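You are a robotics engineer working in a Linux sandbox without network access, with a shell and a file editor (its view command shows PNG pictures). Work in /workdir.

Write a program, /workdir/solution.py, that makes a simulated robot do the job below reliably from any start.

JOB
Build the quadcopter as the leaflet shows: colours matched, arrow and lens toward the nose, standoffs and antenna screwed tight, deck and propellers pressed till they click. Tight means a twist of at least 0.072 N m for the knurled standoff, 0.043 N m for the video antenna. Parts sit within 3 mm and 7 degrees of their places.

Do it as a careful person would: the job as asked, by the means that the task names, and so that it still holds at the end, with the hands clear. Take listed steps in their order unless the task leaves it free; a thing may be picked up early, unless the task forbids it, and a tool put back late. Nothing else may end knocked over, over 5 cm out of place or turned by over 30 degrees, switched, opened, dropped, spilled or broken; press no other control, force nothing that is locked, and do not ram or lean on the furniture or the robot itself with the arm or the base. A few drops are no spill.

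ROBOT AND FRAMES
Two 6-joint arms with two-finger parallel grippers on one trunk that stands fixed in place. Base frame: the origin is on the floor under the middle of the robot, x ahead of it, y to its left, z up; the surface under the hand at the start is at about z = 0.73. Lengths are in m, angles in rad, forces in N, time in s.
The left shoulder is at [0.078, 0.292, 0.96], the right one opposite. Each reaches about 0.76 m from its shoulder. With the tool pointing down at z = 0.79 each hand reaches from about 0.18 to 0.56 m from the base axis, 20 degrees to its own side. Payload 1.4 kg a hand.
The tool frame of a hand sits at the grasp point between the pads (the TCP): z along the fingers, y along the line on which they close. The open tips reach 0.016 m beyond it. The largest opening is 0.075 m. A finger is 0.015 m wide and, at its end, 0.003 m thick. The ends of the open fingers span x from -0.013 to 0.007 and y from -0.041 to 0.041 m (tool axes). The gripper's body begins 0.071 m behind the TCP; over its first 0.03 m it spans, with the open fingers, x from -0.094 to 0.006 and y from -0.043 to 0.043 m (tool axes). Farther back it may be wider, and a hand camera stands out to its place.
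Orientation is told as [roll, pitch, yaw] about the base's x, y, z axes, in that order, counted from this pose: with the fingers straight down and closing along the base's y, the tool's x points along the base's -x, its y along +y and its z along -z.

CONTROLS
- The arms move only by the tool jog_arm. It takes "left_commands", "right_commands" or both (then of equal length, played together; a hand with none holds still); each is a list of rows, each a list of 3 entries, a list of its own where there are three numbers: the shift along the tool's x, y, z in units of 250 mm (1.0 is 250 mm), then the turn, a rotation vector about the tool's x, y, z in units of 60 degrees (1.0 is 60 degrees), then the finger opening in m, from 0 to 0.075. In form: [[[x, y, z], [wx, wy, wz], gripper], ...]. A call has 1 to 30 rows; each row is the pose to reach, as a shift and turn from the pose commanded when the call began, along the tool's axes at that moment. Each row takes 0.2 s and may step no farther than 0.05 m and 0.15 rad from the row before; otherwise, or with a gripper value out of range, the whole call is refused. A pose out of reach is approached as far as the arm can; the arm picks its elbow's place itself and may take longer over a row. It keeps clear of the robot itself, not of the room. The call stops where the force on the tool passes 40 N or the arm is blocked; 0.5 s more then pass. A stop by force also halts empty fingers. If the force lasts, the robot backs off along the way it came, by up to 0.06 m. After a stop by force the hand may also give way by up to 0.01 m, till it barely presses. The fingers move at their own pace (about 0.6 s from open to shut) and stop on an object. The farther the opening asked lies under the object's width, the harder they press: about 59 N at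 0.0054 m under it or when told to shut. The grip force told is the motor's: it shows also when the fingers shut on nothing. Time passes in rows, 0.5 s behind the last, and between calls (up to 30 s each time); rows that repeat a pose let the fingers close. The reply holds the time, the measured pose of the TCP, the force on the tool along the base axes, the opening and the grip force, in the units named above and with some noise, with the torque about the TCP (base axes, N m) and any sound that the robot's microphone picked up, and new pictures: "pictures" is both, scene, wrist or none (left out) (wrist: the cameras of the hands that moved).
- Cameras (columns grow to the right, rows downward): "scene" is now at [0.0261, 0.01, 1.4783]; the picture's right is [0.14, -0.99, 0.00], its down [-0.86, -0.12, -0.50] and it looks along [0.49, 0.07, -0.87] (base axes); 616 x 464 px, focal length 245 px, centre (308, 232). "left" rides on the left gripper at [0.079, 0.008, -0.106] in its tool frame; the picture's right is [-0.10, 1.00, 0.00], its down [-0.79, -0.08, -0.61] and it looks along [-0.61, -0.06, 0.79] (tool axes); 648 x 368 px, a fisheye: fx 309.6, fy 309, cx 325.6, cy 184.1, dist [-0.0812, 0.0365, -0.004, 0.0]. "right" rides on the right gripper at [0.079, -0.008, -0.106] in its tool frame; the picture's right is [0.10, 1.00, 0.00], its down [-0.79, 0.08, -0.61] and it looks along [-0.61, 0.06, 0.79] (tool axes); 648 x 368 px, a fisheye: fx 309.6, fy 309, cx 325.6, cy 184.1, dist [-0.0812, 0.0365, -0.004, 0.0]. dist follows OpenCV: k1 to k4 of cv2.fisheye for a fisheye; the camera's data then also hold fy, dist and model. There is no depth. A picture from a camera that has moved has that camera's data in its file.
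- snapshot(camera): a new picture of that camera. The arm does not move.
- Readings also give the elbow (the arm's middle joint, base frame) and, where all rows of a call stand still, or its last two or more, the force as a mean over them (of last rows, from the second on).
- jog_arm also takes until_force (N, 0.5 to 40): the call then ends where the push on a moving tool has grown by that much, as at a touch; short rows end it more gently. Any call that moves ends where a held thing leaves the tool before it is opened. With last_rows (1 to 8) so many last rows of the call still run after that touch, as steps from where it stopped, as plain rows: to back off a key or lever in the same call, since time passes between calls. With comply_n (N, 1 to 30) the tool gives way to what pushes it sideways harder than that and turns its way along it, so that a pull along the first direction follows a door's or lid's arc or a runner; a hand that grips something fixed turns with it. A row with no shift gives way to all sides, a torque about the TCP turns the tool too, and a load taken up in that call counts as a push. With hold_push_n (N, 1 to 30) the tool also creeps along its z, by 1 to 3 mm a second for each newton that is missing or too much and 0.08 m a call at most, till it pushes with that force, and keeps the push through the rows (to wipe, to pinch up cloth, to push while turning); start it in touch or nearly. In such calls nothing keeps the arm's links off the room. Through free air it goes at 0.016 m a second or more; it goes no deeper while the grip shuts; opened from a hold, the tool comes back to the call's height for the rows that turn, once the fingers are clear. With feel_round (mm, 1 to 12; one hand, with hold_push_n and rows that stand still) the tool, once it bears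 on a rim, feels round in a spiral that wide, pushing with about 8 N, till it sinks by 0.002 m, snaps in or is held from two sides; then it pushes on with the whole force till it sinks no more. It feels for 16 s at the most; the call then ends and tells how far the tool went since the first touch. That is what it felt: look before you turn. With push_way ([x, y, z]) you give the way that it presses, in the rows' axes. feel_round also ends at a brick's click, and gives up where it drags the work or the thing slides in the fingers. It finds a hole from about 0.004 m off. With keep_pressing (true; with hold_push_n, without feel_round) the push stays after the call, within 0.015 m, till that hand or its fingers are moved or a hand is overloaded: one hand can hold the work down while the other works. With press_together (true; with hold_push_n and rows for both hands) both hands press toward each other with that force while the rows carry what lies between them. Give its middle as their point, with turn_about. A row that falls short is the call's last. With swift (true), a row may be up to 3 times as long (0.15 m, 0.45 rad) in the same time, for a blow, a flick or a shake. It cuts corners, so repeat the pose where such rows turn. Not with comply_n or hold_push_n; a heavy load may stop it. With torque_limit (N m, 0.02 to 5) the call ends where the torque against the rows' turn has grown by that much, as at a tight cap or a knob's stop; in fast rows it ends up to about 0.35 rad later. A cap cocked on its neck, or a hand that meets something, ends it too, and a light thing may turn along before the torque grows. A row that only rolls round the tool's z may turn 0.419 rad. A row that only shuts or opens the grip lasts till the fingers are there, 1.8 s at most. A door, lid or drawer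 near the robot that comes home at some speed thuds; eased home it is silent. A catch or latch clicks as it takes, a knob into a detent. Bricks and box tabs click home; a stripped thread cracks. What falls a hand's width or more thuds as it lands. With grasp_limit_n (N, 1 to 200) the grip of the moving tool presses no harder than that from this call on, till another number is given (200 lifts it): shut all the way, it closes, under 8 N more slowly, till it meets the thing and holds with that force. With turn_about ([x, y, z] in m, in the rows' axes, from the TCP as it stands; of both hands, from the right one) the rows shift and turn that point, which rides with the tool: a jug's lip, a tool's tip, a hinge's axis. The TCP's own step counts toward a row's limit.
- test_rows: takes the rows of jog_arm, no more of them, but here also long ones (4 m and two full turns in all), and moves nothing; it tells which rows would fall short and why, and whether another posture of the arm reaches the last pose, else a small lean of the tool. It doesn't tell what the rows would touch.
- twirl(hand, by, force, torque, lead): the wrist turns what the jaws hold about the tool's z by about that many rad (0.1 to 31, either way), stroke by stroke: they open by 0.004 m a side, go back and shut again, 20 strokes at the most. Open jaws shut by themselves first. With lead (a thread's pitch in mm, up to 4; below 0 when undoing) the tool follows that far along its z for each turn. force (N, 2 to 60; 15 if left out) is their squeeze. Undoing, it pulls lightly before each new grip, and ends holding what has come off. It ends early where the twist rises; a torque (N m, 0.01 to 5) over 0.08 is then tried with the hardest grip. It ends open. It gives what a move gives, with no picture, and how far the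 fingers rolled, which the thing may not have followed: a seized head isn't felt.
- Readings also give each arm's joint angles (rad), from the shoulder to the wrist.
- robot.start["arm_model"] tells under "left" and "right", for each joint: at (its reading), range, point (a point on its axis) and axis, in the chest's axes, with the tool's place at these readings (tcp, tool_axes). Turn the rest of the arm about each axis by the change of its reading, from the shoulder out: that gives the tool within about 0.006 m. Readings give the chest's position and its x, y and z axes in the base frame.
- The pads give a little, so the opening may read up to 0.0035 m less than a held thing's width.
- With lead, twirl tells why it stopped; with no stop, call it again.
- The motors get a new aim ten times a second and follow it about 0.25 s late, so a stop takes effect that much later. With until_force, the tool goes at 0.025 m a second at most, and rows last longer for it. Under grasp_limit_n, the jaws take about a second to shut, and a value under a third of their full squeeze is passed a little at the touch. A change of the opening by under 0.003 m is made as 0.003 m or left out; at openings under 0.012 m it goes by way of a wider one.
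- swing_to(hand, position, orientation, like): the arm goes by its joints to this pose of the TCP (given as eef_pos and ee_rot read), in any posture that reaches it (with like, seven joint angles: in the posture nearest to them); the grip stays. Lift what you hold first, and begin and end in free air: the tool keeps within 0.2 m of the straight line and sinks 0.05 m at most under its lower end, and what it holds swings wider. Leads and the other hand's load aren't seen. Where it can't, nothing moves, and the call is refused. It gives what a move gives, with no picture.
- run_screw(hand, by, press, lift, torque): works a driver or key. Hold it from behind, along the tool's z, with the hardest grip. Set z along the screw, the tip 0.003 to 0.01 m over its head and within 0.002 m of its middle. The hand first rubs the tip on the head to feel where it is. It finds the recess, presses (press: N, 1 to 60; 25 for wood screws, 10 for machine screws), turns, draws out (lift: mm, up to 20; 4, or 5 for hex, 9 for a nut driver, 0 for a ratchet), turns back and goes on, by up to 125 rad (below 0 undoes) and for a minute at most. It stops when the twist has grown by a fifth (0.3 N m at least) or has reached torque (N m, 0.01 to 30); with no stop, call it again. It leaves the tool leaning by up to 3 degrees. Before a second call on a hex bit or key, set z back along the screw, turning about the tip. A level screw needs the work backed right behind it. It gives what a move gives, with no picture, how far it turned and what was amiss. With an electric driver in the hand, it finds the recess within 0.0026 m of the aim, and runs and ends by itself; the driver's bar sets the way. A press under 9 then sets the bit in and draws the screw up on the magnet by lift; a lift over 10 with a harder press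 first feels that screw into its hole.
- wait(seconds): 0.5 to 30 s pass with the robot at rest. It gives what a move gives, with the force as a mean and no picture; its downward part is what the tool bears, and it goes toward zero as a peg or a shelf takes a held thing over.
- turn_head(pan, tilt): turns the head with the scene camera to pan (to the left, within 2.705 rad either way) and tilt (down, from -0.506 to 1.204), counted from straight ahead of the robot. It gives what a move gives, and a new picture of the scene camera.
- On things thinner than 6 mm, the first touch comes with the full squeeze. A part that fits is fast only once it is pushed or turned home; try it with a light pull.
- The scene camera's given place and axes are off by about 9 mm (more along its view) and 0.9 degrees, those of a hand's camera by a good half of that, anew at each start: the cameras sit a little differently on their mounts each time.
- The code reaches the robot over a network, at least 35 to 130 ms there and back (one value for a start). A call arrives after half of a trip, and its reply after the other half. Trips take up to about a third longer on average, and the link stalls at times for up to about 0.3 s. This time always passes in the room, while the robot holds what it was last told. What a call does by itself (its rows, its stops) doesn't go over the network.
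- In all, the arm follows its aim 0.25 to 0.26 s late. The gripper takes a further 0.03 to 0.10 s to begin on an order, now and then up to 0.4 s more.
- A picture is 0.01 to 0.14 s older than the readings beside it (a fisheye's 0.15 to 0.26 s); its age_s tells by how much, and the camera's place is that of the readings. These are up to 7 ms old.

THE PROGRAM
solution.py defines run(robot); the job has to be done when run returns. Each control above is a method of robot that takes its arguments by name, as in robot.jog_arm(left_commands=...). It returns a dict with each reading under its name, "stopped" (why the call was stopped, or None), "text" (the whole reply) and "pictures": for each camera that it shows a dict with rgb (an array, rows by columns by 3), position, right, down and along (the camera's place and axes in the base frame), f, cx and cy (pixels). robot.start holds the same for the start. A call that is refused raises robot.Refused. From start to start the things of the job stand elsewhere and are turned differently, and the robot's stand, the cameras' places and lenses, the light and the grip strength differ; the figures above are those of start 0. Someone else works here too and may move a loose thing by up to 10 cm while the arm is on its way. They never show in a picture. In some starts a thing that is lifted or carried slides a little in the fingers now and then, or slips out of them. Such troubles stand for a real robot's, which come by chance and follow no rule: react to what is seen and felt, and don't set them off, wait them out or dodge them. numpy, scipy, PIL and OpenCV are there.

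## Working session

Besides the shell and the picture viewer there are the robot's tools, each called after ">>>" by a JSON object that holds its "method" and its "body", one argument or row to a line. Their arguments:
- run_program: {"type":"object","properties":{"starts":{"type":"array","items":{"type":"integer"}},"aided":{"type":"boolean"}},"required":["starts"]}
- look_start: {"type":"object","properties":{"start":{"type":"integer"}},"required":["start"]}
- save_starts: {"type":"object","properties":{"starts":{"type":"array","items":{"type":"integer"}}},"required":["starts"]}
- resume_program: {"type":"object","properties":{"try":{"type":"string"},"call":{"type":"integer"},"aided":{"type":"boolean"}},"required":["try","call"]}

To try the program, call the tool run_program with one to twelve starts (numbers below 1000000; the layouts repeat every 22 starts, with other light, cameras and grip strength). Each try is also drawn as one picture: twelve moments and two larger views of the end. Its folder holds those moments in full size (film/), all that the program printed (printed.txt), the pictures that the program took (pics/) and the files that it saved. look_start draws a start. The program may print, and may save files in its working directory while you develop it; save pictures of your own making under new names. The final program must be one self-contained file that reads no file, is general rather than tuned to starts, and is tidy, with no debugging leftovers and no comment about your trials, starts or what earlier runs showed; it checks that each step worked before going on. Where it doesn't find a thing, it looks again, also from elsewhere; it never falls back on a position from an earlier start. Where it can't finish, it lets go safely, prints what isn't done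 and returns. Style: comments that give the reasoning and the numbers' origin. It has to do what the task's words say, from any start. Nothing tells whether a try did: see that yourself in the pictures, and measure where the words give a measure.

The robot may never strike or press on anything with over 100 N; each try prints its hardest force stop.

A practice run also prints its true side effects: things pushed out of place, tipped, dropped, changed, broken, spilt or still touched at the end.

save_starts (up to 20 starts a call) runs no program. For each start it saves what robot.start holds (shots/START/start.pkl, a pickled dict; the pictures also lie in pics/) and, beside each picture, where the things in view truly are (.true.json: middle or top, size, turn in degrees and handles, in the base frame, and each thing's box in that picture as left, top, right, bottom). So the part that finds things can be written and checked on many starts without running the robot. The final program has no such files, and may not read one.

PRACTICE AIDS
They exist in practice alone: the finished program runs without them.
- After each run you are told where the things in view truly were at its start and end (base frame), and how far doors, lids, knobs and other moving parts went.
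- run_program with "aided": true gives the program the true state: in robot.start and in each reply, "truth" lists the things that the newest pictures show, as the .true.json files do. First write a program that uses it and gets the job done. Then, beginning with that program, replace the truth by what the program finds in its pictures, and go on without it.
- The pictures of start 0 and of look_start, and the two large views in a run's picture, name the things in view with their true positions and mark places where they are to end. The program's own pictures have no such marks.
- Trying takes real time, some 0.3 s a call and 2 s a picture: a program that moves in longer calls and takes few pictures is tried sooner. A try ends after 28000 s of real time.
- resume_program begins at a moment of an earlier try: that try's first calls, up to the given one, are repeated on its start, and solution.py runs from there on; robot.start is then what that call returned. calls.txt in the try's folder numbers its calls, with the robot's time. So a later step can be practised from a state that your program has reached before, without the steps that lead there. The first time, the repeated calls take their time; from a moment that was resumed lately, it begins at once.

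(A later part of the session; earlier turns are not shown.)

```bash
cd /workdir && cat src/a_base.py src/b_paint.py src/b_solid.py src/c_parts.py src/d_arm.py
```

```text
from functools import lru_cache, partial

import cv2
import numpy as np
from scipy.linalg import block_diag
from scipy.spatial import ConvexHull
from scipy.spatial.transform import Rotation

MM = 1e-3
DEG = np.pi / 180
UP = np.array([0.0, 0.0, 1.0])


# ---------------------------------------------------------------------------
# Poses are 4 x 4 matrices, in metres. Most functions also take stacks of them.
# ---------------------------------------------------------------------------

def rot(axis, a):
    R, i, j = np.zeros(np.shape(a) + (3, 3)), (axis + 1) % 3, (axis + 2) % 3
    R[..., axis, axis] = 1
    R[..., i, i] = R[..., j, j] = np.cos(a)
    R[..., j, i], R[..., i, j] = np.sin(a), -np.sin(a)
    return R


rot_x, rot_y, rot_z = (partial(rot, axis) for axis in range(3))


def rot_of(vector):
    return cv2.Rodrigues(np.asarray(vector, float))[0]


def vector_of(R):
    return Rotation.from_matrix(R).as_rotvec()


def pose(R=None, p=(0, 0, 0)):
    R = np.eye(3) if R is None else R
    T = np.zeros(np.broadcast_shapes(R.shape[:-2], np.shape(p)[:-1]) + (4, 4))
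    T[..., :3, :3], T[..., :3, 3], T[..., 3, 3] = R, p, 1
    return T


def inv(T):
    return pose(T[:3, :3].T, -T[:3, :3].T @ T[:3, 3])


def apply(T, points):
    return np.asarray(points, float) @ T[:3, :3].T + T[:3, 3]


def shifted(T, by):
    return pose(T[..., :3, :3], T[..., :3, 3] + by)


def raised(T, by):
    return shifted(T, np.multiply.outer(by, UP))


def moved(T, step):
    """T shifted by step[:3] and turned about its own origin by step[3:]."""
    return pose(rot_of(step[3:]) @ T[..., :3, :3], T[..., :3, 3] + step[:3])


def step_between(A, B):
    """The step that moved() needs to get from A to B."""
    return np.r_[B[:3, 3] - A[:3, 3], vector_of(B[:3, :3] @ A[:3, :3].T)]


def norm(v):
    return float(np.linalg.norm(v))


def unit(v):
    return v / np.maximum(np.linalg.norm(v, axis=-1, keepdims=True), 1e-12)


def distances(A, B):
    """From each of the points A to each of the points B."""
    return np.sqrt(sum((A[..., :, None, k] - B[..., None, :, k]) ** 2 for k in range(A.shape[-1])))


def wrap(a):
    return (a + np.pi) % (2 * np.pi) - np.pi


def yaw_of(T):
    return np.arctan2(T[1, 0] - T[0, 1], T[0, 0] + T[1, 1])


def angle_between(a, b):
    return float(np.arctan2(norm(np.cross(a, b)), np.dot(a, b)))


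def swing(a, b):
    """The least rotation that takes the direction a to b."""
    return rot_of(unit(np.cross(a, b)) * angle_between(a, b))


# ---------------------------------------------------------------------------
# Colours relative to the table's: log brightness of upper and of side faces and
# its spread; hue as red - green and green - blue, and its spread along and across.
# ---------------------------------------------------------------------------

PAINTS = {
    "table": (0.05, -0.25, 0.10, 0.000, 0.000, 0.020, 0.020),
    "black": (-0.86, -1.06, 0.21, -0.020, -0.090, 0.045, 0.030),
    "orange": (-0.35, -0.66, 0.22, 0.470, 0.280, 0.130, 0.035),
    "red": (-0.47, -0.80, 0.22, 0.660, -0.005, 0.180, 0.035),
    "blue": (-0.33, -0.67, 0.20, -0.220, -0.590, 0.140, 0.030),
    "steel": (-0.05, -0.30, 0.35, -0.020, -0.090, 0.070, 0.090),
    "brass": (-0.20, -0.40, 0.22, 0.170, 0.420, 0.090, 0.020),
    "grey": (-0.02, -0.25, 0.11, -0.050, -0.116, 0.022, 0.012),
    "green": (-0.64, -0.70, 0.20, -0.320, 0.190, 0.110, 0.070),
    "purple": (-0.29, -0.60, 0.17, 0.105, -0.560, 0.140, 0.022),
    "white": (0.36, -0.10, 0.13, -0.032, -0.078, 0.020, 0.012),
    "yellow": (-0.10, -0.35, 0.18, 0.150, 0.550, 0.100, 0.020),
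    "teal": (-0.29, -0.45, 0.18, -0.460, 0.035, 0.110, 0.030),
    "hole": (-1.00, -1.50, 0.30, -0.010, -0.030, 0.050, 0.035),
    "finger": (-0.85, -1.05, 0.28, -0.025, -0.070, 0.040, 0.020),
    "slate": (-0.50, -0.74, 0.22, -0.050, 0.010, 0.060, 0.050),
    "pack": (-0.52, -0.88, 0.14, -0.023, -0.065, 0.036, 0.016),
    "print": (0.32, 0.05, 0.18, -0.026, -0.048, 0.022, 0.012),
    "label": (0.48, 0.20, 0.16, -0.034, -0.125, 0.050, 0.025),
}
PAINT_NO = {name: i for i, name in enumerate(PAINTS)}


# ---------------------------------------------------------------------------
# Shapes: unions of convex solids, given in mm, that rays can be cast at.
# ---------------------------------------------------------------------------

def prism(outline, z0, z1, paint):
    return np.array([(x, y, z) for z in (z0, z1) for x, y in outline], float), paint


def box(x0, x1, y0, y1, z0, z1, paint):
    return prism([(x0, y0), (x1, y0), (x1, y1), (x0, y1)], z0, z1, paint)


def lathe(x, y, profile, paint, n=16):
    """An upright round solid from (radius, z) pairs, as wide on average as the true circle."""
    a = (np.arange(n) + 0.5) * 2 * np.pi / n
    k = np.pi / n / np.sin(np.pi / n)
    return np.array([(x + k * r * np.cos(t), y + k * r * np.sin(t), z) for r, z in profile for t in a]), paint


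def rod(x, y, r, z0, z1, paint, n=16):
    return lathe(x, y, [(r, z0), (r, z1)], paint, n)


def turned(solid, R, shift=(0, 0, 0)):
    return solid[0] @ R.T + shift, solid[1]


def fence(x, y0, y1, wall, z0, z1, paint):
    """Four walls round the floor from -x to x and from y0 to y1."""
    return [box(-x - wall, -x, y0 - wall, y1 + wall, z0, z1, paint),
            box(x, x + wall, y0 - wall, y1 + wall, z0, z1, paint),
            box(-x, x, y0 - wall, y0, z0, z1, paint), box(-x, x, y1, y1 + wall, z0, z1, paint)]


class Shape:
    """Planes for ray casting, and points along the edges for fitting to pictures."""

    def __init__(self, solids, spacing=1.2):
        self.solids = solids
        faces, ends, sides, part, first = [], [], [], [], 0
        for points, _ in solids:
            hull = ConvexHull(points)
            eq = hull.equations
            face = (np.abs(eq[:, None] - eq[None]).max(axis=2) < 1e-5).argmax(axis=1)
            faces.append(eq[np.unique(face)] * [1, 1, 1, MM])
            for i, others in enumerate(hull.neighbors):
                for k, j in enumerate(others):
                    if i < j and face[i] != face[j]:
                        a, b = np.delete(hull.simplices[i], k)
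                        n = int(np.ceil(norm(points[a] - points[b]) / spacing - 0.2))
                        ends += [(first + a, first + b)] * n
                        sides += [(eq[i, :3], eq[j, :3])] * n
                        part += list((np.arange(n) + 0.5) / max(n, 1))
            first += len(points)
        self.corners = np.vstack([p for p, _ in solids]) * MM
        self.ends, self.part, self.sides = np.array(ends), np.array(part)[:, None], np.array(sides)
        # Any share of the points, taken by rank, lies evenly along the edges.
        self.spacing, self.rank = spacing * MM, np.arange(len(ends)) * 0.618034 % 1
        a, b = self.corners[self.ends[:, 0]], self.corners[self.ends[:, 1]]
        self.points, self.tangents = a + (b - a) * self.part, unit(b - a)
        self.sharp = (self.sides[:, 0] * self.sides[:, 1]).sum(axis=1) < np.cos(50 * DEG)
        self.faces = faces
        owner = np.repeat(np.arange(len(solids)), [len(p) for p, _ in solids])
        self.hulls = [np.vstack([self.corners[owner == k], self.points[(owner[self.ends[:, 0]] == k) & (self.rank < 0.06)]])
                      for k in range(len(solids))]
        self.paint = np.array([PAINT_NO[c] for _, c in solids])
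        self.middles = np.array([(p.min(axis=0) + p.max(axis=0)) / 2 for p, _ in solids]) * MM
        self.radii = np.array([np.linalg.norm(p * MM - m, axis=1).max() for (p, _), m in zip(solids, self.middles)])
        self.low, self.high = self.corners.min(axis=0), self.corners.max(axis=0)
        self.middle = (self.low + self.high) / 2
        self.radius = np.linalg.norm(self.corners - self.middle, axis=1).max()

    def cast(self, origin, rays, depth, paint, normal, R):
        """Enters the hits that are nearer than depth; R turns the normals into the caller's axes."""
        to = self.middles - origin
        along = rays @ to.T
        near = (along ** 2 > (to ** 2).sum(axis=1) - self.radii ** 2) & (along > -self.radii)
        for k in np.flatnonzero(near.any(axis=0)):
            i = np.flatnonzero(near[:, k])
            planes = self.faces[k]
            slope = rays[i] @ planes[:, :3].T
            t = -(planes[:, :3] @ origin + planes[:, 3]) / np.where(slope == 0, 1e-12, slope)
            enter = np.where(slope < 0, t, -np.inf)
            face = enter.argmax(axis=1)
            enter = enter.max(axis=1)
            hit = (enter < np.where(slope < 0, np.inf, t).min(axis=1)) & (enter > 0) & (enter < depth[i])
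            i = i[hit]
            depth[i], paint[i], normal[i] = enter[hit], self.paint[k], planes[face[hit], :3] @ R.T


def cast(things, origin, rays):
    """Depth, paint and normal of what the rays hit first among things, a list of (shape, pose)."""
    depth, paint, normal = np.full(len(rays), 9.0), np.zeros(len(rays), int), np.zeros((len(rays), 3))
    for shape, T in things:
        to = apply(T, shape.middle) - origin
        if ((rays @ to) ** 2 > to @ to - shape.radius ** 2).any():
            shape.cast(apply(inv(T), origin), rays @ T[:3, :3], depth, paint, normal, T[:3, :3])
    return depth, paint, normal


# ---------------------------------------------------------------------------
# The things of the job, measured in close pictures (mm). Each has z up as it
# is built in; the frame's nose, the arrow and the lens point along y.
# ---------------------------------------------------------------------------

DIAGONALS = [np.pi / 4 + k * np.pi / 2 for k in range(4)]
PATCHES = ["red", "blue", "red", "blue"]
STUD, PEG, PIN, MOTOR = 33.94, 16.97, 18.38, 127.3  # from the frame's middle, along a diagonal
BED = 14.3  # the frame's upper face
# The leaflet is an A3 sheet; the middles of its figures and of its blank spots, leftward and upward.
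LEAFLET_LEAN = rot_y(30 * DEG)
FIGURES = [(164, 219), (-159, 222), (164, 120), (83, 132), (4, 132), (-78, 125), (-159, 130), (165, 36), (42, 50), (-119, 46)]
BLANKS = [(102, 78), (-18, 78), (102, 18), (-18, 18), (-60, 46), (-180, 46), (192, 18), (138, 18), (110, 156), (32, 156),
          (-24, 156), (108, 106), (56, 106), (-22, 106), (-130, 282), (-180, 282), (-60, 20), (-180, 76)]


def fourfold(*solids):
    return [turned(solid, rot_z(a)) for a in DIAGONALS for solid in solids]


def post(x, r, z0, z1, paint="steel"):
    return lathe(x, 0, [(r, z0), (r, z1 - 1), (r - 1, z1)], paint, 12)


def hole(x, r, z):
    return rod(x, 0, r, z, z + 0.05, "hole", 12)


def frame_solids():
    body = [(s * x, t * y) for s in (1, -1) for t in (1, -1) for x, y in ((32, 34), (18, 42.5))]
    solids = [prism(body, BED - 3, BED, "black"), box(-18, 18, -88, 78, BED - 3, BED, "black")]
    solids += [turned(box(10, 38.2, -6.15, 6.15, BED, BED + 0.1, paint), rot_z(a))
               for a, paint in zip(DIAGONALS, PATCHES)]
    solids += fourfold(post(STUD, 2, BED, BED + 16.5), post(PEG, 1.6, BED, BED + 6.3),
                       rod(34.5, 0, 5.7, 0, BED - 3, "hole"))
    solids += [box(-11.6, 11.6, y - 4.7, y + 4.7, 0, BED - 3, "hole") for y in (64, -72)]
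    solids += fence(12, 49, 73, 2.5, BED, BED + 9, "orange")[:3] + [box(-12, 12, 73, 75.5, BED, BED + 4.3, "orange")]
    solids += fence(14, -63, -45, 2.5, BED, BED + 8, "orange")
    return solids + [rod(0, -79, 6, BED, BED + 4, "brass"), rod(0, -79, 2.7, BED + 4, BED + 10, "brass", 12)]


def motor_arm_solids(paint):
    """Along x, with the origin where the frame's middle will be."""
    top = BED + 5.2
    return [box(11, MOTOR, -7.95, 7.95, BED, top, "black"), rod(MOTOR, 0, 14.9, BED - 0.3, top - 0.3, "black", 24),
            rod(MOTOR, 0, 13.4, top - 0.3, 24, "hole", 24),
            lathe(MOTOR, 0, [(13.7, 24), (13.7, 37), (11.5, 39.1)], paint, 24), post(MOTOR, 2, 39.1, 47),
            box(71.9, 84.2, -8.4, 8.4, BED - 0.45, top + 0.45, paint), hole(PEG, 2.2, top), hole(STUD, 2.2, top),
            lathe(MOTOR, 0, [(8.5, -0.3), (11.1, BED - 0.3)], "hole")]


def propeller_solids(paint, twist):
    blade = np.array([(x, s * w, 3.44 + s * w * twist + d) for x, w in ((5.6, 4.1), (27.7, 8), (50, 5.9), (62, 1.95))
                      for s in (1, -1) for d in (-0.6, 0.6)]), paint
    return [lathe(0, 0, [(6.55, 0), (6.55, 12), (5.6, 15.2), (3.1, 17.3)], paint), blade, turned(blade, rot_z(np.pi))]


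def battery_solids():
    e = 1.6
    body = [(s * (15 - a), t * (30 - b), z) for s in (1, -1) for t in (1, -1)
            for a, b, d in ((0, e, e), (e, 0, e), (e, e, 0)) for z in (d, 27.3 - d)]
    return [(np.array(body), "pack"), box(-11.2, 11.2, -23.4, 23.4, 27.3, 27.4, "print")]


def power_board_solids():
    chips = [box(x - 2.4, x + 2.4, y - 1.8, y + 1.8, 8.8, 8.9, "pack") for x in (-7, 0, 7) for y in (-13.5, -4.8, 4.8, 13.5)]
    pads = [box(x - 2, x + 2, y - 1.5, y + 1.5, 8.8, 8.9, "brass") for x in (-15.8, 15.8) for y in (-8, -4, 0, 4, 8)]
    return [box(-18, 18, -18, 18, 0, 7.4, "slate"), box(-18, 18, -18, 18, 7.4, 8.8, "green")] + chips + pads + fourfold(hole(PIN, 1.75, 8.8))


def finger_solids(side):
    """One finger in the tool's axes, with its pad at y = 0."""
    kink = [(-25.8, 0.6, -9), (-25.8, 3.6, -9), (6, 0.5, -9), (6, 6.5, -9)]
    tip = [(x, y, z) for x, z in ((-7.4, 16), (4.5, 16), (6, 14)) for y in (0.4, 2.7)]
    back = [(-48, 0.9, -39.2), (-48, 11, -39.2), (-48, 2.4, -60), (-48, 22, -60)]
    root = [(5.7, 0.7, -60), (6.8, 22.9, -51), (6, 25.8, -60)]
    slide = [(x, y, z) for x, z in ((-62, -47), (-95, -54), (-95, -66), (-48, -66)) for y in (0, 20)]
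    return [turned((np.array(points, float) * [1, side, 1], "finger"), rot_y(0.5 * DEG), (0.3, 0, 0))
            for points in (tip + kink, kink + back + root, back + slide)]


SHAPES = {
    "frame": Shape(frame_solids()),
    "red arm": Shape(motor_arm_solids("red")),
    "blue arm": Shape(motor_arm_solids("blue")),
    "clamp plate": Shape([box(-29, 29, -29, 29, 0, 3, "grey")] + fourfold(hole(STUD, 2.2, 3), rod(PIN, 0, 1.3, 3, 25.5, "steel", 12))),
    "standoff": Shape([lathe(0, 0, [(5.2, 0), (6, 8), (6, 22), (5.2, 30)], "brass"), post(0, 2, 30, 36), hole(0, 2.2, -0.05)]),
    "power board": Shape(power_board_solids()),
    "flight controller": Shape([box(-18, 18, -18, 18, 0, 11.5, "purple"), box(-3.5, 3.5, -15, 1, 11.5, 11.6, "label"),
                                prism([(-9.8, 1), (9.8, 1), (0, 15.4)], 11.5, 11.6, "label")] + fourfold(hole(PIN, 1.8, 11.5))),
    "receiver": Shape([box(-13, 13, -8, 8, 0, 19, "yellow")]),
    "nose camera": Shape([box(-11, 11, -11, 11, 0, 22.4, "white"), turned(rod(0, 0, 6.4, 11, 22.3, "hole"), rot_x(-np.pi / 2), (0, 0, 12.5))]),
    "antenna": Shape([rod(0, 0, 6, 0, 10, "brass"), rod(0, 0, 2.2, 10, 50, "black", 12), rod(0, 0, 8, 50, 66, "teal")]),
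    "deck": Shape([box(-29, 29, -35, 35, 0, 3, "black")] + fence(15.8, -31, 31, 3, 3, 12.6, "orange") + fourfold(hole(STUD, 2.75, 3))),
    "battery": Shape(battery_solids()),
    "red propeller": Shape(propeller_solids("red", 0.32)),
    "blue propeller": Shape(propeller_solids("blue", -0.32)),
    "bar": Shape([box(-120, 120, -13, 13, 0, 19, "white")], 2.5),
    "stand": Shape([box(-105, 105, -35, 35, 0, 3, "white")] + [box(x - 20, x + 20, -20, 20, 3, 12, "white") for x in (-60, 60)], 2.5),
    "rack": Shape([box(-115, 115, -20, 20, 0, 5, "white")], 2.5),
    "leaflet": Shape([turned(box(0, 1, -210, 210, 0, 297, "white"), LEAFLET_LEAN)], 8),
    "table": Shape([box(-352, 352, -510, 510, -25, 0, "table")], 8),
}
# The things and their numbers, those that are easiest to tell first.
KINDS = {"frame": 1, "red arm": 2, "blue arm": 2, "red propeller": 2, "blue propeller": 2, "deck": 1,
         "flight controller": 1, "power board": 1, "receiver": 1, "battery": 1, "antenna": 1, "standoff": 4,
         "clamp plate": 1, "stand": 1, "bar": 1, "rack": 1, "nose camera": 1}
FIXED = ("stand", "bar", "rack", "leaflet")
LANDMARKS = ("frame", "red propeller", "blue propeller", "power board", "receiver", "battery")
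SYMMETRY = {"clamp plate": 4, "power board": 2, "receiver": 2, "battery": 2, "deck": 2, "red propeller": 2,
            "blue propeller": 2, "standoff": 16, "antenna": 16, "stand": 2, "bar": 2, "rack": 2}
LOOKALIKES = {"frame": [rot_z(np.pi)], "flight controller": [rot_z(k * np.pi / 2) for k in (1, 2, 3)],
              "power board": [rot_z(np.pi / 2)], "standoff": [rot_y(np.pi)]}
# Where things go: what bears them, their places on it (mm), and from how far above these they are guided.
CORNERS = [(STUD * np.cos(a), STUD * np.sin(a)) for a in DIAGONALS]
SEATS = {
    "red arm": ("frame", [pose(rot_z(a)) for a in DIAGONALS[::2]], 16.5),
    "blue arm": ("frame", [pose(rot_z(a)) for a in DIAGONALS[1::2]], 16.5),
    "clamp plate": ("frame", [pose(None, (0, 0, 19.5 * MM))], 11.3),
    "standoff": ("frame", [pose(None, np.array([x, y, 22.5]) * MM) for x, y in CORNERS], 8.3),
    "power board": ("clamp plate", [pose(None, (0, 0, 3 * MM))], 22.5),
    "flight controller": ("clamp plate", [pose(None, (0, 0, 11.8 * MM))], 13.7),
    "receiver": ("frame", [pose(None, np.array([0, -54, BED]) * MM)], 8),
    "nose camera": ("frame", [pose(None, np.array([0, 61, BED]) * MM)], 9),
    "antenna": ("frame", [pose(None, np.array([0, -79, BED + 4]) * MM)], 6),
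    "deck": ("frame", [pose(None, (0, 0, 52.5 * MM))], 6),
    "battery": ("deck", [pose(None, (0, 0, 3 * MM))], 9.6),
    "red propeller": ("red arm", [pose(None, np.array([MOTOR, 0, 39.1]) * MM)], 8),
    "blue propeller": ("blue arm", [pose(None, np.array([MOTOR, 0, 39.1]) * MM)], 8),
}
FINGERS = [Shape(finger_solids(side), 1.5) for side in (1, -1)]
PALM = Shape([box(-94, 7, -44, 44, -84, -61, "finger"), rod(-44, 0, 30, -198, -84, "finger")], 8)
for _finger in FINGERS:  # only the free ends are true enough to be fitted
    _finger.rank[(_finger.points[:, 2] < -0.05) | (_finger.points[:, 0] < -0.04)] = np.inf


# ---------------------------------------------------------------------------
# The arms. Links and joint ranges are those of robot.start["arm_model"].
# ---------------------------------------------------------------------------

JOINT_LOW = np.array([-2.583, -1.536, 0.035, -1.536, 0.035, -2.059])
JOINT_HIGH = np.array([3.019, 2.059, 3.054, 1.536, 3.107, 2.059])
LINKS = np.array([(0.02, 0, 0), (0, 0, 0.264), (-0.06, 0, 0.245), (0, 0, 0.074), (0.044, 0, 0.1663)])
# The weights (N) that each joint bears: of the elbow, the two parts of the wrist, and the hand.
WEIGHTS = np.triu(np.ones((6, 4)), -1)[[0, 1, 2, 3, 4, 4]] * (12.3, 4.9, 3.9, 6.9)
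# How far a joint trails its aim while it moves (rad): its friction over its stiffness.
TRAIL = np.array([0.0038, 0.011, 0.0065, 0.005, 0.006, 0.005])
WIDEST = 0.075
DOWN = np.diag([-1.0, 1.0, -1.0])  # the tool's axes with the fingers straight down
BALLS = np.r_[np.full(12, 0.042), 0.072, 0.042, 0.042]  # radii


class Arm:
    """The kinematics of one arm, its readings, and what it was last told."""

    def __init__(self, name, reply):
        self.name = name
        self.side = 1 if name == "right" else -1
        self.base = np.array([0.06, -0.3 * self.side, 0.96])
        self.parked = np.array([-0.1 if name == "right" else -0.5, 0.1, 1.7, 1.25, np.pi / 2, 0])
        self.read(reply)
        self.aim, self.opening = self.q.copy(), min(self.gap, WIDEST)
        self.astray = False  # whether the robot has changed its aim by itself

    def chain(self, q):
        """Points on the six joint axes, the axes, and the tool's pose."""
        A = rot_z(self.side * q[..., 0])
        p = self.base + A @ LINKS[0]
        points, axes = [self.base + 0 * p], [self.side * A[..., 2]]
        for k in (1, 2, 3):
            points.append(p)
            axes.append(A[..., 1])
            A = A @ rot_y(q[..., k])
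            p = p + A @ LINKS[k]
        B = A @ rot_x(self.side * (q[..., 4] - np.pi / 2)) @ rot_z(self.side * q[..., 5])
        axes += [self.side * A[..., 0], self.side * B[..., 2]]
        return np.stack(points + [p, p], axis=-2), np.stack(axes, axis=-2), pose(B, p + B @ LINKS[4])

    def forward(self, q):
        return self.chain(q)[2]

    def jacobian(self, q, point):
        points, axes, _ = self.chain(q)
        return np.vstack([np.cross(axes, point - points).T, axes.T])

    def loads(self, q):
        """Roughly, the torques of the arm's weight, taken to sit at the elbow, the wrist and the hand."""
        points, axes, T = self.chain(q)
        masses = np.concatenate([points[..., 2:5, :], (T @ (-0.03, 0, -0.1, 1))[..., None, :3]], axis=-2)
        moments = WEIGHTS @ masses - WEIGHTS.sum(axis=1)[:, None] * points
        return moments[..., 0] * axes[..., 1] - moments[..., 1] * axes[..., 0]

    def balls(self, q):
        """The middles of balls that cover the arm from the shoulder to the wrist, then the palm, the camera and the fingers."""
        points, axes, T = self.chain(q)
        shoulder, elbow, fourth, wrist = (points[..., k, :] for k in (1, 2, 3, 4))
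        links = [a + (b - a) * k / 4 for a, b in ((shoulder, elbow), (elbow, fourth)) for k in range(4)]
        hand = [(T @ (x, 0, z, 1))[..., :3] for x, z in ((-0.044, -0.085), (0.07, -0.113), (-0.01, -0.02))]
        return np.stack([shoulder - 0.06 * UP] + links + [fourth, wrist, wrist - 0.063 * self.side * axes[..., 4, :]] + hand, axis=-2)

    def inverse(self, T):
        """The elbow-up joint angles for a tool pose; out of reach, the elbow is straight."""
        wrist = T[..., :3, 3] - T[..., :3, :3] @ LINKS[4] - self.base
        heading = np.arctan2(wrist[..., 1], wrist[..., 0])
        M = rot_z(-heading) @ T[..., :3, :3]
        pitch = np.arctan2(M[..., 0, 2], M[..., 2, 2]) % (2 * np.pi)
        out = np.hypot(wrist[..., 0], wrist[..., 1]) - LINKS[0, 0] - LINKS[3, 2] * np.sin(pitch)
        up = wrist[..., 2] - LINKS[3, 2] * np.cos(pitch)
        a, b = LINKS[1, 2], np.hypot(LINKS[2, 0], LINKS[2, 2])
        bend = np.arccos(np.clip((out * out + up * up - a * a - b * b) / (2 * a * b), -1, 1))
        shoulder = np.arctan2(out, up) - np.arctan2(b * np.sin(bend), a + b * np.cos(bend))
        elbow = bend + np.arctan2(-LINKS[2, 0], LINKS[2, 2])
        return np.stack([self.side * heading, shoulder, elbow, pitch - shoulder - elbow,
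                         np.pi / 2 - self.side * np.arcsin(np.clip(M[..., 1, 2], -1, 1)),
                         self.side * np.arctan2(M[..., 1, 0], M[..., 1, 1])], axis=-1)

    def read(self, reply):
        """The joints read in steps of 1.5 mrad; the TCP's place, given to 0.1 mm, refines them."""
        q = np.delete(reply[self.name + "_joint angles"], 2)
        p = self.forward(q)[:3, 3]
        J = self.jacobian(q, p)[:3]
        miss = np.array(reply[self.name + "_eef_pos"]) - p
        self.q = q + J.T @ np.linalg.solve(J @ J.T + np.eye(3) * 0.1 ** 2, miss)
        self.gap = reply[self.name + "_finger_gap"]
        self.squeeze = reply[self.name + "_finger_force"]
        self.force = np.array(reply.get(self.name + "_mean force") or reply[self.name + "_ft_force"])
        self.torque = np.array(reply[self.name + "_wrist_torque"])

    def aims_along(self, path):
        """Aims that draw each joint along the path against its friction; one that is there is left alone."""
        aims, aim, at = [], np.clip(self.aim, self.q - TRAIL, self.q + TRAIL), self.q
        for q in path:
            moves = np.abs(q - at) > 0.0005
            aim = np.where(moves, q + np.sign(q - at) * TRAIL, aim)
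            at = np.where(moves, q, at)
            aims.append(aim)
        return aims

    def learn(self, step):
        """The robot doesn't tell its aim, but in free air that lies just ahead of each joint's last step."""
        aim = np.where(np.abs(step) < 0.003, np.clip(self.aim, self.q - TRAIL, self.q + TRAIL), self.q + np.sign(step) * TRAIL)
        self.aim = self.aim + (1.0 if self.astray else 0.6) * (aim - self.aim)
        self.astray = False

    def fill(self, aims):
        """The aims with more between them, so that no row passes 0.05 m or 0.15 rad."""
        rows, last = [], self.aim
        for aim in aims:
            for n in range(1, 200):
                between = np.linspace(last, aim, n + 1)
                poses = self.forward(between)
                steps = np.array([step_between(A, B) for A, B in zip(poses, poses[1:])]).reshape(-1, 2, 3)
                if (np.linalg.norm(steps, axis=2) < (0.048, 0.144)).all():
                    break
            rows += list(between[1:])
            last = aim
        return rows

    def rows(self, aims, opening):
        poses = inv(self.forward(self.aim)) @ self.forward(np.array(aims))
        return [[(T[:3, 3] / 0.25).tolist(), (vector_of(T[:3, :3]) / (60 * DEG)).tolist(), float(opening)]
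                for T in poses]
```

```bash
cd /workdir && cat src/e_belief.py src/f_see.py
```

```text
# ---------------------------------------------------------------------------
# One Kalman filter holds the errors of everything that is not known exactly:
# the joints' zeros, the cameras' mounts, and the pose of each thing relative to
# what carries it. So every picture improves the hands' calibration as well.
# ---------------------------------------------------------------------------

TABLE = 0.73


def spread(xy, z, tilt, yaw):
    """A pose's covariance from standard deviations in mm and degrees."""
    return np.diag(np.array([xy * MM, xy * MM, z * MM, tilt * DEG, tilt * DEG, yaw * DEG]) ** 2)


def lever(by):
    """Takes a small motion to the same motion told at a point that lies so far off."""
    A = np.eye(6)
    A[:3, 3:] = np.cross(np.eye(3), by).T
    return A


def twice(R):
    return np.kron(np.eye(2), R)


class Belief:
    def __init__(self):
        self.P = np.zeros((0, 0))
        self.bodies = []

    def enter(self, body, covariance):
        n, m = len(self.P), len(covariance)
        self.P = np.pad(self.P, (0, m))
        self.P[n:, n:] = covariance
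        self.bodies.append(body)
        return slice(n, n + m)

    def update(self, H, information, pull):
        """Takes in a measurement of H x, given as its information matrix and vector."""
        PH = self.P @ H.T
        gain = PH @ np.linalg.inv(np.eye(len(H)) + information @ H @ PH)
        P = self.P - gain @ information @ PH.T
        self.P = (P + P.T) / 2
        step = gain @ pull
        for body in self.bodies:
            body.correct(step[body.index])

    def save(self):
        return self.P.copy(), [dict(vars(body)) for body in self.bodies]

    def restore(self, saved):
        self.P = saved[0].copy()
        for body, state in zip(self.bodies, saved[1]):
            vars(body).update(state)

    def transform(self, index, rows):
        """The errors at index become rows times all the errors."""
        self.P[index] = rows @ self.P
        self.P[:, index] = self.P @ rows.T


class Body:
    """Something rigid that stands in the room (parent None) or is carried by another body."""

    def __init__(self, belief, parent, local, covariance):
        self.belief, self.parent, self.local = belief, parent, local
        self.index = belief.enter(self, covariance)

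    @property
    def pose(self):
        return self.local if self.parent is None else self.parent.pose @ self.local

    def correct(self, step):
        self.local = moved(self.local, step)

    def axes(self):
        return np.eye(6) if self.parent is None else twice(self.parent.pose[:3, :3])

    def motion(self, point):
        """How the errors move this body, at that point and in base axes."""
        H = np.zeros((6, len(self.belief.P))) if self.parent is None else self.parent.motion(point)
        H[:, self.index] += lever(point - self.pose[:3, 3]) @ self.axes()
        return H

    def attach(self, parent):
        T = self.pose
        H = self.motion(T[:3, 3]) - (0 if parent is None else parent.motion(T[:3, 3]))
        self.parent, self.local = parent, T if parent is None else inv(parent.pose) @ T
        self.belief.transform(self.index, self.axes().T @ H)

    def loosen(self, covariance):
        """It may have moved by that much, in base axes."""
        self.belief.P[self.index, self.index] += self.axes().T @ covariance @ self.axes()

    def put(self, parent, T, covariance):
        """Forgets what was known of the pose."""
        self.parent, self.local = parent, T if parent is None else inv(parent.pose) @ T
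        self.belief.P[self.index] = 0
        self.belief.P[:, self.index] = 0
        self.loosen(covariance)


class Thing(Body):
    def __init__(self, belief, kind):
        super().__init__(belief, None, np.eye(4), np.zeros((6, 6)))
        self.kind, self.shape = kind, SHAPES[kind]
        self.found = self.built = False
        self.quality = 0.0

    @property
    def middle(self):
        return apply(self.pose, self.shape.middle)

    def pieces(self):
        return [(self.shape, self.pose)]


# The hand cameras' nominal mounts, as the task gives them.
def mount_of(side):
    R = rot_z(-side * 5.6 * DEG) @ rot_y(-37.75 * DEG) @ rot_z(np.pi / 2)
    return pose(R, (0.0795, -side * 0.0078, -0.106))


class Hand:
    """Where a hand truly is. Its arm's readings leave out the joints' zeros, how they bend under
    the arm's weight, the shoulder's true place, and a little sway that changes with the posture.
    The sizes of these come from comparing pictures of known things with the readings."""

    BENDING = np.array([0.0009, 0.003, 0.017, 0.010])  # rad for each N m, joints 2 to 5
    DOUBT = np.diag(np.r_[np.array([0.4, 0.4, 0.4, 2, 1.5, 2]) * DEG, 0.0003, 0.001, 0.008, 0.008] ** 2)
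    SWAY = spread(0.6, 0.6, 0.2, 0.2)

    def __init__(self, belief, arm):
        self.belief, self.arm, self.name = belief, arm, arm.name
        self.shoulder = Body(belief, None, pose(rot_y(-0.016), arm.base), spread(5, 4, 0.15, 0))
        self.errors = np.r_[np.zeros(6), self.BENDING, np.zeros(6)]
        self.index = belief.enter(self, block_diag(self.DOUBT, self.SWAY))
        self.q, self.gap = arm.q, arm.gap
        self.correct(0)
        self.camera = Body(belief, self, mount_of(arm.side), spread(4, 4, 0.4, 0.4))
        self.white = self.held = None

    def correct(self, step):
        self.errors = self.errors + step
        self.pose = self.pose_at(self.q)

    def slack(self, q):
        """How the errors change the joint angles."""
        return np.c_[np.eye(6), np.diag(self.arm.loads(q))[:, 1:5]]

    def offsets(self, q):
        return self.errors[:6] + self.arm.loads(q) * np.r_[0, self.errors[6:10], 0]

    def pose_at(self, q):
        T = self.arm.forward(q + self.offsets(q))
        return moved(self.shoulder.local @ shifted(T, -self.arm.base), self.errors[10:])

    def joints_for(self, T):
        """The readings at which the tool is truly at T."""
        q = self.arm.inverse(shifted(inv(self.shoulder.local) @ moved(T, -self.errors[10:]), self.arm.base))
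        return q - self.offsets(q - self.offsets(q))

    def motion(self, point):
        H, slack = self.shoulder.motion(point), self.slack(self.q)
        H[:, self.index] = np.c_[self.arm.jacobian(self.q + slack @ self.errors[:10], point) @ slack,
                                 lever(point - self.pose[:3, 3])]
        return H

    def stand(self, q, gap):
        travel = norm(q - self.q)
        self.q, self.gap = q, gap
        keep = np.exp(-travel / 3 - (travel / 0.6) ** 2)
        sway = slice(self.index.stop - 6, self.index.stop)
        self.belief.P[sway] *= keep
        self.belief.P[:, sway] *= keep
        self.belief.P[sway, sway] += (1 - keep ** 2) * self.SWAY
        self.correct(np.r_[np.zeros(10), (keep - 1) * self.errors[10:]])

    def pieces(self):
        fingers = [(shape, self.pose @ pose(None, (0, side * self.gap / 2, 0))) for shape, side in zip(FINGERS, (1, -1))]
        return fingers + [(PALM, self.pose)]


# ---------------------------------------------------------------------------
# Pictures, and fitting a shape's edges to them.
# ---------------------------------------------------------------------------

TONES = np.array(list(PAINTS.values()))
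GOOD = 0.5  # a fit's quality; true fits come to 0.6 to 0.9, false ones mostly under 0.4
SHARPEN_HUE = np.array([1, 2, 2], np.float32)  # hue tells things apart better than brightness: shadows lack it


class Lens:
    """A fisheye after OpenCV's model."""

    def __init__(self, data):
        self.f, self.centre, self.k = np.array([data["f"], data["fy"]]), np.array([data["cx"], data["cy"]]), data["dist"]
        self.rows, self.columns = data["rgb"].shape[:2]
        self.grid = np.stack(np.meshgrid(np.arange(2, self.columns, 4), np.arange(2, self.rows, 4)), axis=-1) - 0.5
        flat = (self.grid - self.centre) / self.f
        angles = np.linspace(0, 1.5, 200)
        off = np.interp(np.linalg.norm(flat, axis=2), self.bent(angles), angles)[..., None]
        self.rays = np.concatenate([unit(flat) * np.sin(off), np.cos(off)], axis=2)

    def bent(self, t):
        return t * (1 + t * t * (self.k[0] + t * t * (self.k[1] + t * t * self.k[2])))

    def project(self, P):
        r = np.hypot(P[..., 0], P[..., 1]) + 1e-12
        scale = self.bent(np.minimum(np.arctan2(r, P[..., 2]), 1.5)) / r
        return np.stack([P[..., k] * scale * float(self.f[k]) + float(self.centre[k]) for k in (0, 1)], axis=-1)

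    def shows(self, uv):
        """Some lenses draw a dark circle just beyond 305 px."""
        u, v = uv[..., 0] - float(self.centre[0]), uv[..., 1] - float(self.centre[1])
        return (np.abs(uv[..., 1] - self.rows / 2) < self.rows / 2 - 3) & (u * u + v * v < 305 ** 2)


def sample(image, uv, how=cv2.INTER_LINEAR):
    uv = uv.astype(np.float32)
    return cv2.remap(image, uv[..., 0], uv[..., 1], how, borderMode=cv2.BORDER_REPLICATE)


def opponent(rgb):
    return cv2.transform(rgb, np.array([[1 / 3, 1 / 3, 1 / 3], [1, -1, 0], [0, 1, -1]], np.float32))


class Picture:
    """A hand camera's picture, with its colours relative to the table's around each pixel."""

    def __init__(self, hand, data):
        self.hand, self.q, self.gap = hand, hand.q, hand.gap
        self.rgb, self.lens = data["rgb"], Lens(data)
        self.small = cv2.resize(self.rgb.astype(np.float32), self.lens.grid.shape[1::-1], interpolation=cv2.INTER_AREA) + 1
        self.masks, self.beside = {}, []
        self.recall()

    def recall(self):
        """Sets the belief's hand where it was for this picture."""
        self.hand.stand(self.q, self.gap)
        self.camera = self.hand.camera.pose
        self.eye, self.back = self.camera[:3, 3], inv(self.camera)

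    def project(self, points):
        return self.lens.project(apply(self.back, points))

    def covered(self, pieces):
        """Where these pieces are in the picture."""
        mask = np.zeros(self.rgb.shape[:2], np.uint8)
        for shape, T in pieces:
            for hull in shape.hulls:
                P = apply(self.back @ T, hull)
                P = P[P[:, 2] > 0.3 * np.linalg.norm(P, axis=1)]
                if len(P) > 2:
                    cv2.fillConvexPoly(mask, cv2.convexHull(np.rint(self.lens.project(P)).astype(np.int32)), 1)
        return mask

    def free(self):
        """Where the hands hide nothing."""
        if "free" not in self.masks:
            self.masks["free"] = 1 - cv2.dilate(self.covered(self.hand.pieces() + self.beside), np.ones((7, 7), np.uint8))
        return self.masks["free"]

    def bare(self, near, far, wide):
        """Which cells of the small picture look past the hand at that part of the table."""
        rays = self.lens.rays @ self.camera[:3, :3].T
        at = self.eye + rays * ((self.eye[2] - TABLE) / np.maximum(-rays[..., 2:], 1e-3))
        hand = cv2.dilate(self.covered(self.hand.pieces())[2::4, 2::4], np.ones((3, 3), np.uint8))
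        return (hand == 0) & self.lens.shows(self.lens.grid) & (at[..., 0] > near) & (at[..., 0] < far) & (np.abs(at[..., 1]) < wide)

    def develop(self):
        """Evens out colour cast, exposure and soft shadows by the pixels of the table's hue."""
        small = opponent(self.small / self.hand.white)
        level = np.log(small[..., 0])
        weight = self.bare(0.15, 0.95, 0.6) * np.exp(-(np.hypot(small[..., 1], small[..., 2]) / small[..., 0] / 0.045) ** 2) + 1e-6
        order = np.argsort(level, axis=None)
        field = level.flat[order[np.searchsorted(np.cumsum(weight.flat[order]), weight.sum() / 2)]]
        for reach, tolerance in ((14, 0.45), (5, 0.25)):
            w = weight * np.exp(-((level - field) / tolerance) ** 2 / 2)
            field = field + cv2.GaussianBlur(w * (level - field), (0, 0), reach) / (cv2.GaussianBlur(w, (0, 0), reach) + 0.02)
        field = cv2.resize(np.exp(field).astype(np.float32), self.rgb.shape[1::-1])
        colour = opponent(self.rgb / self.hand.white / field[..., None])
        self.colour = np.dstack([cv2.GaussianBlur(colour[..., 0], (0, 0), 0.6), cv2.GaussianBlur(colour[..., 1:], (0, 0), 0.9)])
        self.level = np.log(self.colour[..., 0] + 0.05)
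        self.hue = self.colour[..., 1:] / (self.colour[..., :1] + 0.25)
        self.bare_odds = self.density(0)
        return self

    def density(self, paint):
        top, side, sd, a, b, along, across = TONES[paint].astype(np.float32)
        turn = np.arctan2(b, a)
        off = cv2.transform(self.hue, np.c_[rot_z(-turn)[:2, :2], [-np.hypot(a, b), 0]] / [[along], [across]])
        light = (self.level - np.clip(self.level, min(top, side), max(top, side))) / sd
        return (1 + (light ** 2 + off[..., 0] ** 2 + off[..., 1] ** 2) / 8) ** -5.5 / ((sd + abs(top - side) / 2.5) * along * across)

    def likeness(self, paint):
        """How surely each pixel has that paint rather than the table's or some other, from 0 to 1."""
        if paint not in self.masks:
            odds = self.density(paint)
            self.masks[paint] = odds / (odds + (2 * self.bare_odds if paint else 0) + 6)
        return self.masks[paint]


def tone(paint, normal):
    """The colour expected of a face, and its spread."""
    top, side, sd, a, b, along, across = TONES[paint].T
    level = np.exp(np.where(paint == 0, top, side + (top - side) * np.clip(normal[:, 2], 0, 1)))
    return np.c_[level - 0.05, a * (level + 0.2), b * (level + 0.2)], np.c_[sd * level, along * (level + 0.2), along * (level + 0.2)]


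def clearness(step):
    """How well a step in colour of that size stands out from the grain."""
    return step ** 2 / (step ** 2 + 0.09 ** 2)


class Outline:
    """The edges of some pieces that a picture should show, as points about 3 px apart."""

    def __init__(self, picture, pieces, others, apart=3.0):
        f = picture.lens.f[0]
        points, normals = [], []
        for shape, T in pieces:
            P = apply(T, shape.points)
            distance = np.linalg.norm(P - picture.eye, axis=1)
            ray = (P - picture.eye) / distance[:, None]
            facing = np.einsum("nkj,nj->nk", shape.sides, ray @ T[:3, :3]) < 0
            across = np.cross(ray, shape.tangents @ T[:3, :3].T)
            length = np.linalg.norm(across, axis=1)
            keep = ((facing[:, 0] != facing[:, 1]) | (shape.sharp & facing[:, 0])) & (length > 0.25)
            keep &= shape.rank < shape.spacing * length * f / distance / apart
            points.append(P[keep])
            normals.append(across[keep] / length[keep, None])
        P, across = np.vstack(points), np.vstack(normals)
        keep = picture.lens.shows(picture.project(P))
        P, across = P[keep], across[keep]
        distance = np.linalg.norm(P - picture.eye, axis=1)
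        ray = (P - picture.eye) / distance[:, None]
        # Rays to either side tell which paints meet at each point, and whether it is hidden.
        self.steps = np.array([0, -0.9, 0.9, -2.5, 2.5])
        rays = unit(ray + across * self.steps[:, None, None] / f).reshape(-1, 3)
        own = cast(pieces, picture.eye, rays)
        rest = cast(others, picture.eye, rays)
        mine = own[0] < rest[0]
        depth, paint = (np.where(mine, a, b).reshape(5, -1) for a, b in zip(own[:2], rest[:2]))
        normal = np.where(mine[:, None], own[2], rest[2]).reshape(5, -1, 3)
        differ = (paint[1] != paint[2]) | (((normal[1] * normal[2]).sum(axis=1) < 0.7) & (paint[1] != PAINT_NO["finger"]))
        keep = (depth[0] > distance - 0.0004) & differ & mine.reshape(5, -1)[1:3].any(axis=0)
        self.points, self.paint, self.mine = P[keep], paint[:, keep], mine.reshape(5, -1)[:, keep]
        self.gain = across[keep] * f / distance[keep, None]
        self.uv = picture.project(self.points)
        self.way = picture.project(self.points + across[keep] * distance[keep, None] / f) - self.uv
        (a, da), (b, db) = tone(paint[1, keep], normal[1, keep]), tone(paint[2, keep], normal[2, keep])
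        self.contrast, self.doubt = b - a, np.hypot(da, db) + 0.02

    def __len__(self):
        return len(self.points)

    def slopes(self, centre):
        """Pixels across each edge for a small motion told at centre."""
        return np.c_[self.gain, np.cross(self.points - centre, self.gain)]

    def scan(self, picture, reach):
        """Looks along each point's normal for steps in colour of the kind expected there."""
        offsets = np.arange(-reach - 1, reach + 1.01, 0.5)
        colour = sample(picture.colour, self.uv[:, None] + self.way[:, None] * offsets[:, None], cv2.INTER_CUBIC)
        step = colour[:, 4:] - colour[:, :-4]
        size = np.linalg.norm(step * SHARPEN_HUE, axis=2)
        seen, due = step / self.doubt[:, None], (self.contrast / self.doubt)[:, None]
        share = np.clip((seen * due).sum(axis=2) / ((due * due).sum(axis=2) + 1e-6), 0.3, 1.1)
        odd = ((seen - share[..., None] * due) ** 2).sum(axis=2) / share ** 2
        low, mid, high = size[:, :-2], size[:, 1:-1], size[:, 2:]
        self.offsets = offsets[3:-3] + np.clip(0.25 * (low - high) / np.minimum(low - 2 * mid + high, -1e-6), -0.25, 0.25)
        self.worth = ((mid >= low) & (mid > high)) * clearness(mid) * (0.05 + 0.95 / (1 + (odd[:, 1:-1] / 6) ** 2))
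        self.brighter = np.sign(step[:, 1:-1, 0])

    def nearest(self, expected, sigma):
        """The best step near the expected offsets: where it is, its weight, and on which side it is brighter."""
        worth = self.worth * np.exp(-0.5 * ((self.offsets - expected[:, None]) / sigma) ** 2)
        best = np.arange(len(self)), worth.argmax(axis=1)
        return self.offsets[best], worth[best], self.brighter[best]

    def agreement(self, picture, shifts):
        """How well the paints beside the edges agree with the picture, for each shift in pixels."""
        score, total = np.zeros(len(shifts)), 1e-9
        for own in (True, False):
            for paint in np.unique(self.paint[3:][self.mine[3:] == own]):
                k, i = np.nonzero((self.paint[3:] == paint) & (self.mine[3:] == own))
                uv = (self.uv[i] + self.way[i] * self.steps[3 + k, None])[::len(i) // 80 + 1]
                weight = np.sqrt(len(i)) * (1 if own else 0.6)
                score += weight * sample(picture.likeness(paint), uv + shifts[:, None]).mean(axis=1)
                total += weight
        return score / total


class Fit:
    """The pose of a rigid set of pieces in one picture, sought from T within the covariance S."""

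    def __init__(self, picture, pieces, others, T, S):
        self.quality = self.support = self.paints = 0.0
        self.count, self.pose, self.shifted = 0, T, False
        local = [(shape, inv(T) @ where) for shape, where in pieces]

        def outline(apart=3.0):
            return Outline(picture, [(shape, self.pose @ where) for shape, where in local], others, apart)

        edges = outline()
        if len(edges) < 10:
            return
        J = edges.slopes(T[:3, 3])
        doubt = np.sqrt(np.percentile(((J @ S) * J).sum(axis=1), 80))
        if doubt > 1.5:
            self.pose = self.slid(picture, edges, S)
        prior = np.linalg.inv(S + spread(0.2, 0.2, 0.2, 0.2))
        rounds = [(4, 3, 2.2), (2.2, 1.6, 1.2)] if doubt > 1.5 else [(2.2, 1.6, 1.2)]
        for sigmas in rounds + [(1.2, 0.9, 0.8, 0.8)]:
            edges = outline()
            if len(edges) < 10:
                return
            edges.scan(picture, int(2 * sigmas[0] + 2))
            J, before, x = edges.slopes(self.pose[:3, 3]), step_between(T, self.pose), np.zeros(6)
            for sigma in sigmas:
                offset, weight, brighter = edges.nearest(J @ x, sigma)
                # Blur in a picture with gamma moves all edges a little toward their dark or bright side.
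                K = np.c_[J, brighter]
                A, b = (K.T * weight) @ K / (0.7 * sigma) ** 2, (K.T * weight) @ offset / (0.7 * sigma) ** 2
                A[6, 6] += 1 / 0.2 ** 2
                self.bias = b[6] / A[6, 6]
                A, b = A[:6, :6] - np.outer(A[:6, 6], A[:6, 6]) / A[6, 6], b[:6] - A[:6, 6] * b[6] / A[6, 6]
                x = np.linalg.solve(A + prior, b - prior @ before)
            self.pose = moved(self.pose, x)
        self.information, self.pull = A, b + A @ before
        self.count, self.edges = len(edges), edges
        due = clearness(0.7 * np.linalg.norm(edges.contrast * SHARPEN_HUE, axis=1))
        self.support = float(np.minimum(edges.nearest(J @ x, 1.0)[1], due) @ due / (due @ due))
        self.paints = float(edges.agreement(picture, np.zeros((1, 2)))[0])
        self.quality = np.sqrt(self.support * self.paints)

    def slid(self, picture, edges, S):
        """The pose after the likeliest shift across the line of sight."""
        middle = edges.points.mean(axis=0)
        flow = (picture.project(middle + np.eye(3) * 1e-4) - picture.project(middle)).T @ lever(middle - self.pose[:3, 3])[:3] / 1e-4
        C = flow @ S @ flow.T
        reach = min(3 * np.sqrt(C.diagonal().max()), 60)
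        shifts = np.stack(np.meshgrid(*[np.linspace(-reach, reach, 2 * int(reach / 2.5) + 3)] * 2), axis=-1).reshape(-1, 2)
        cost = ((shifts @ np.linalg.inv(C)) * shifts).sum(axis=1)
        shifts, cost = shifts[cost < 11], cost[cost < 11]
        best = shifts[np.argmax(edges.agreement(picture, shifts) - 0.006 * cost)]
        return moved(self.pose, S @ flow.T @ np.linalg.solve(C, best))
```

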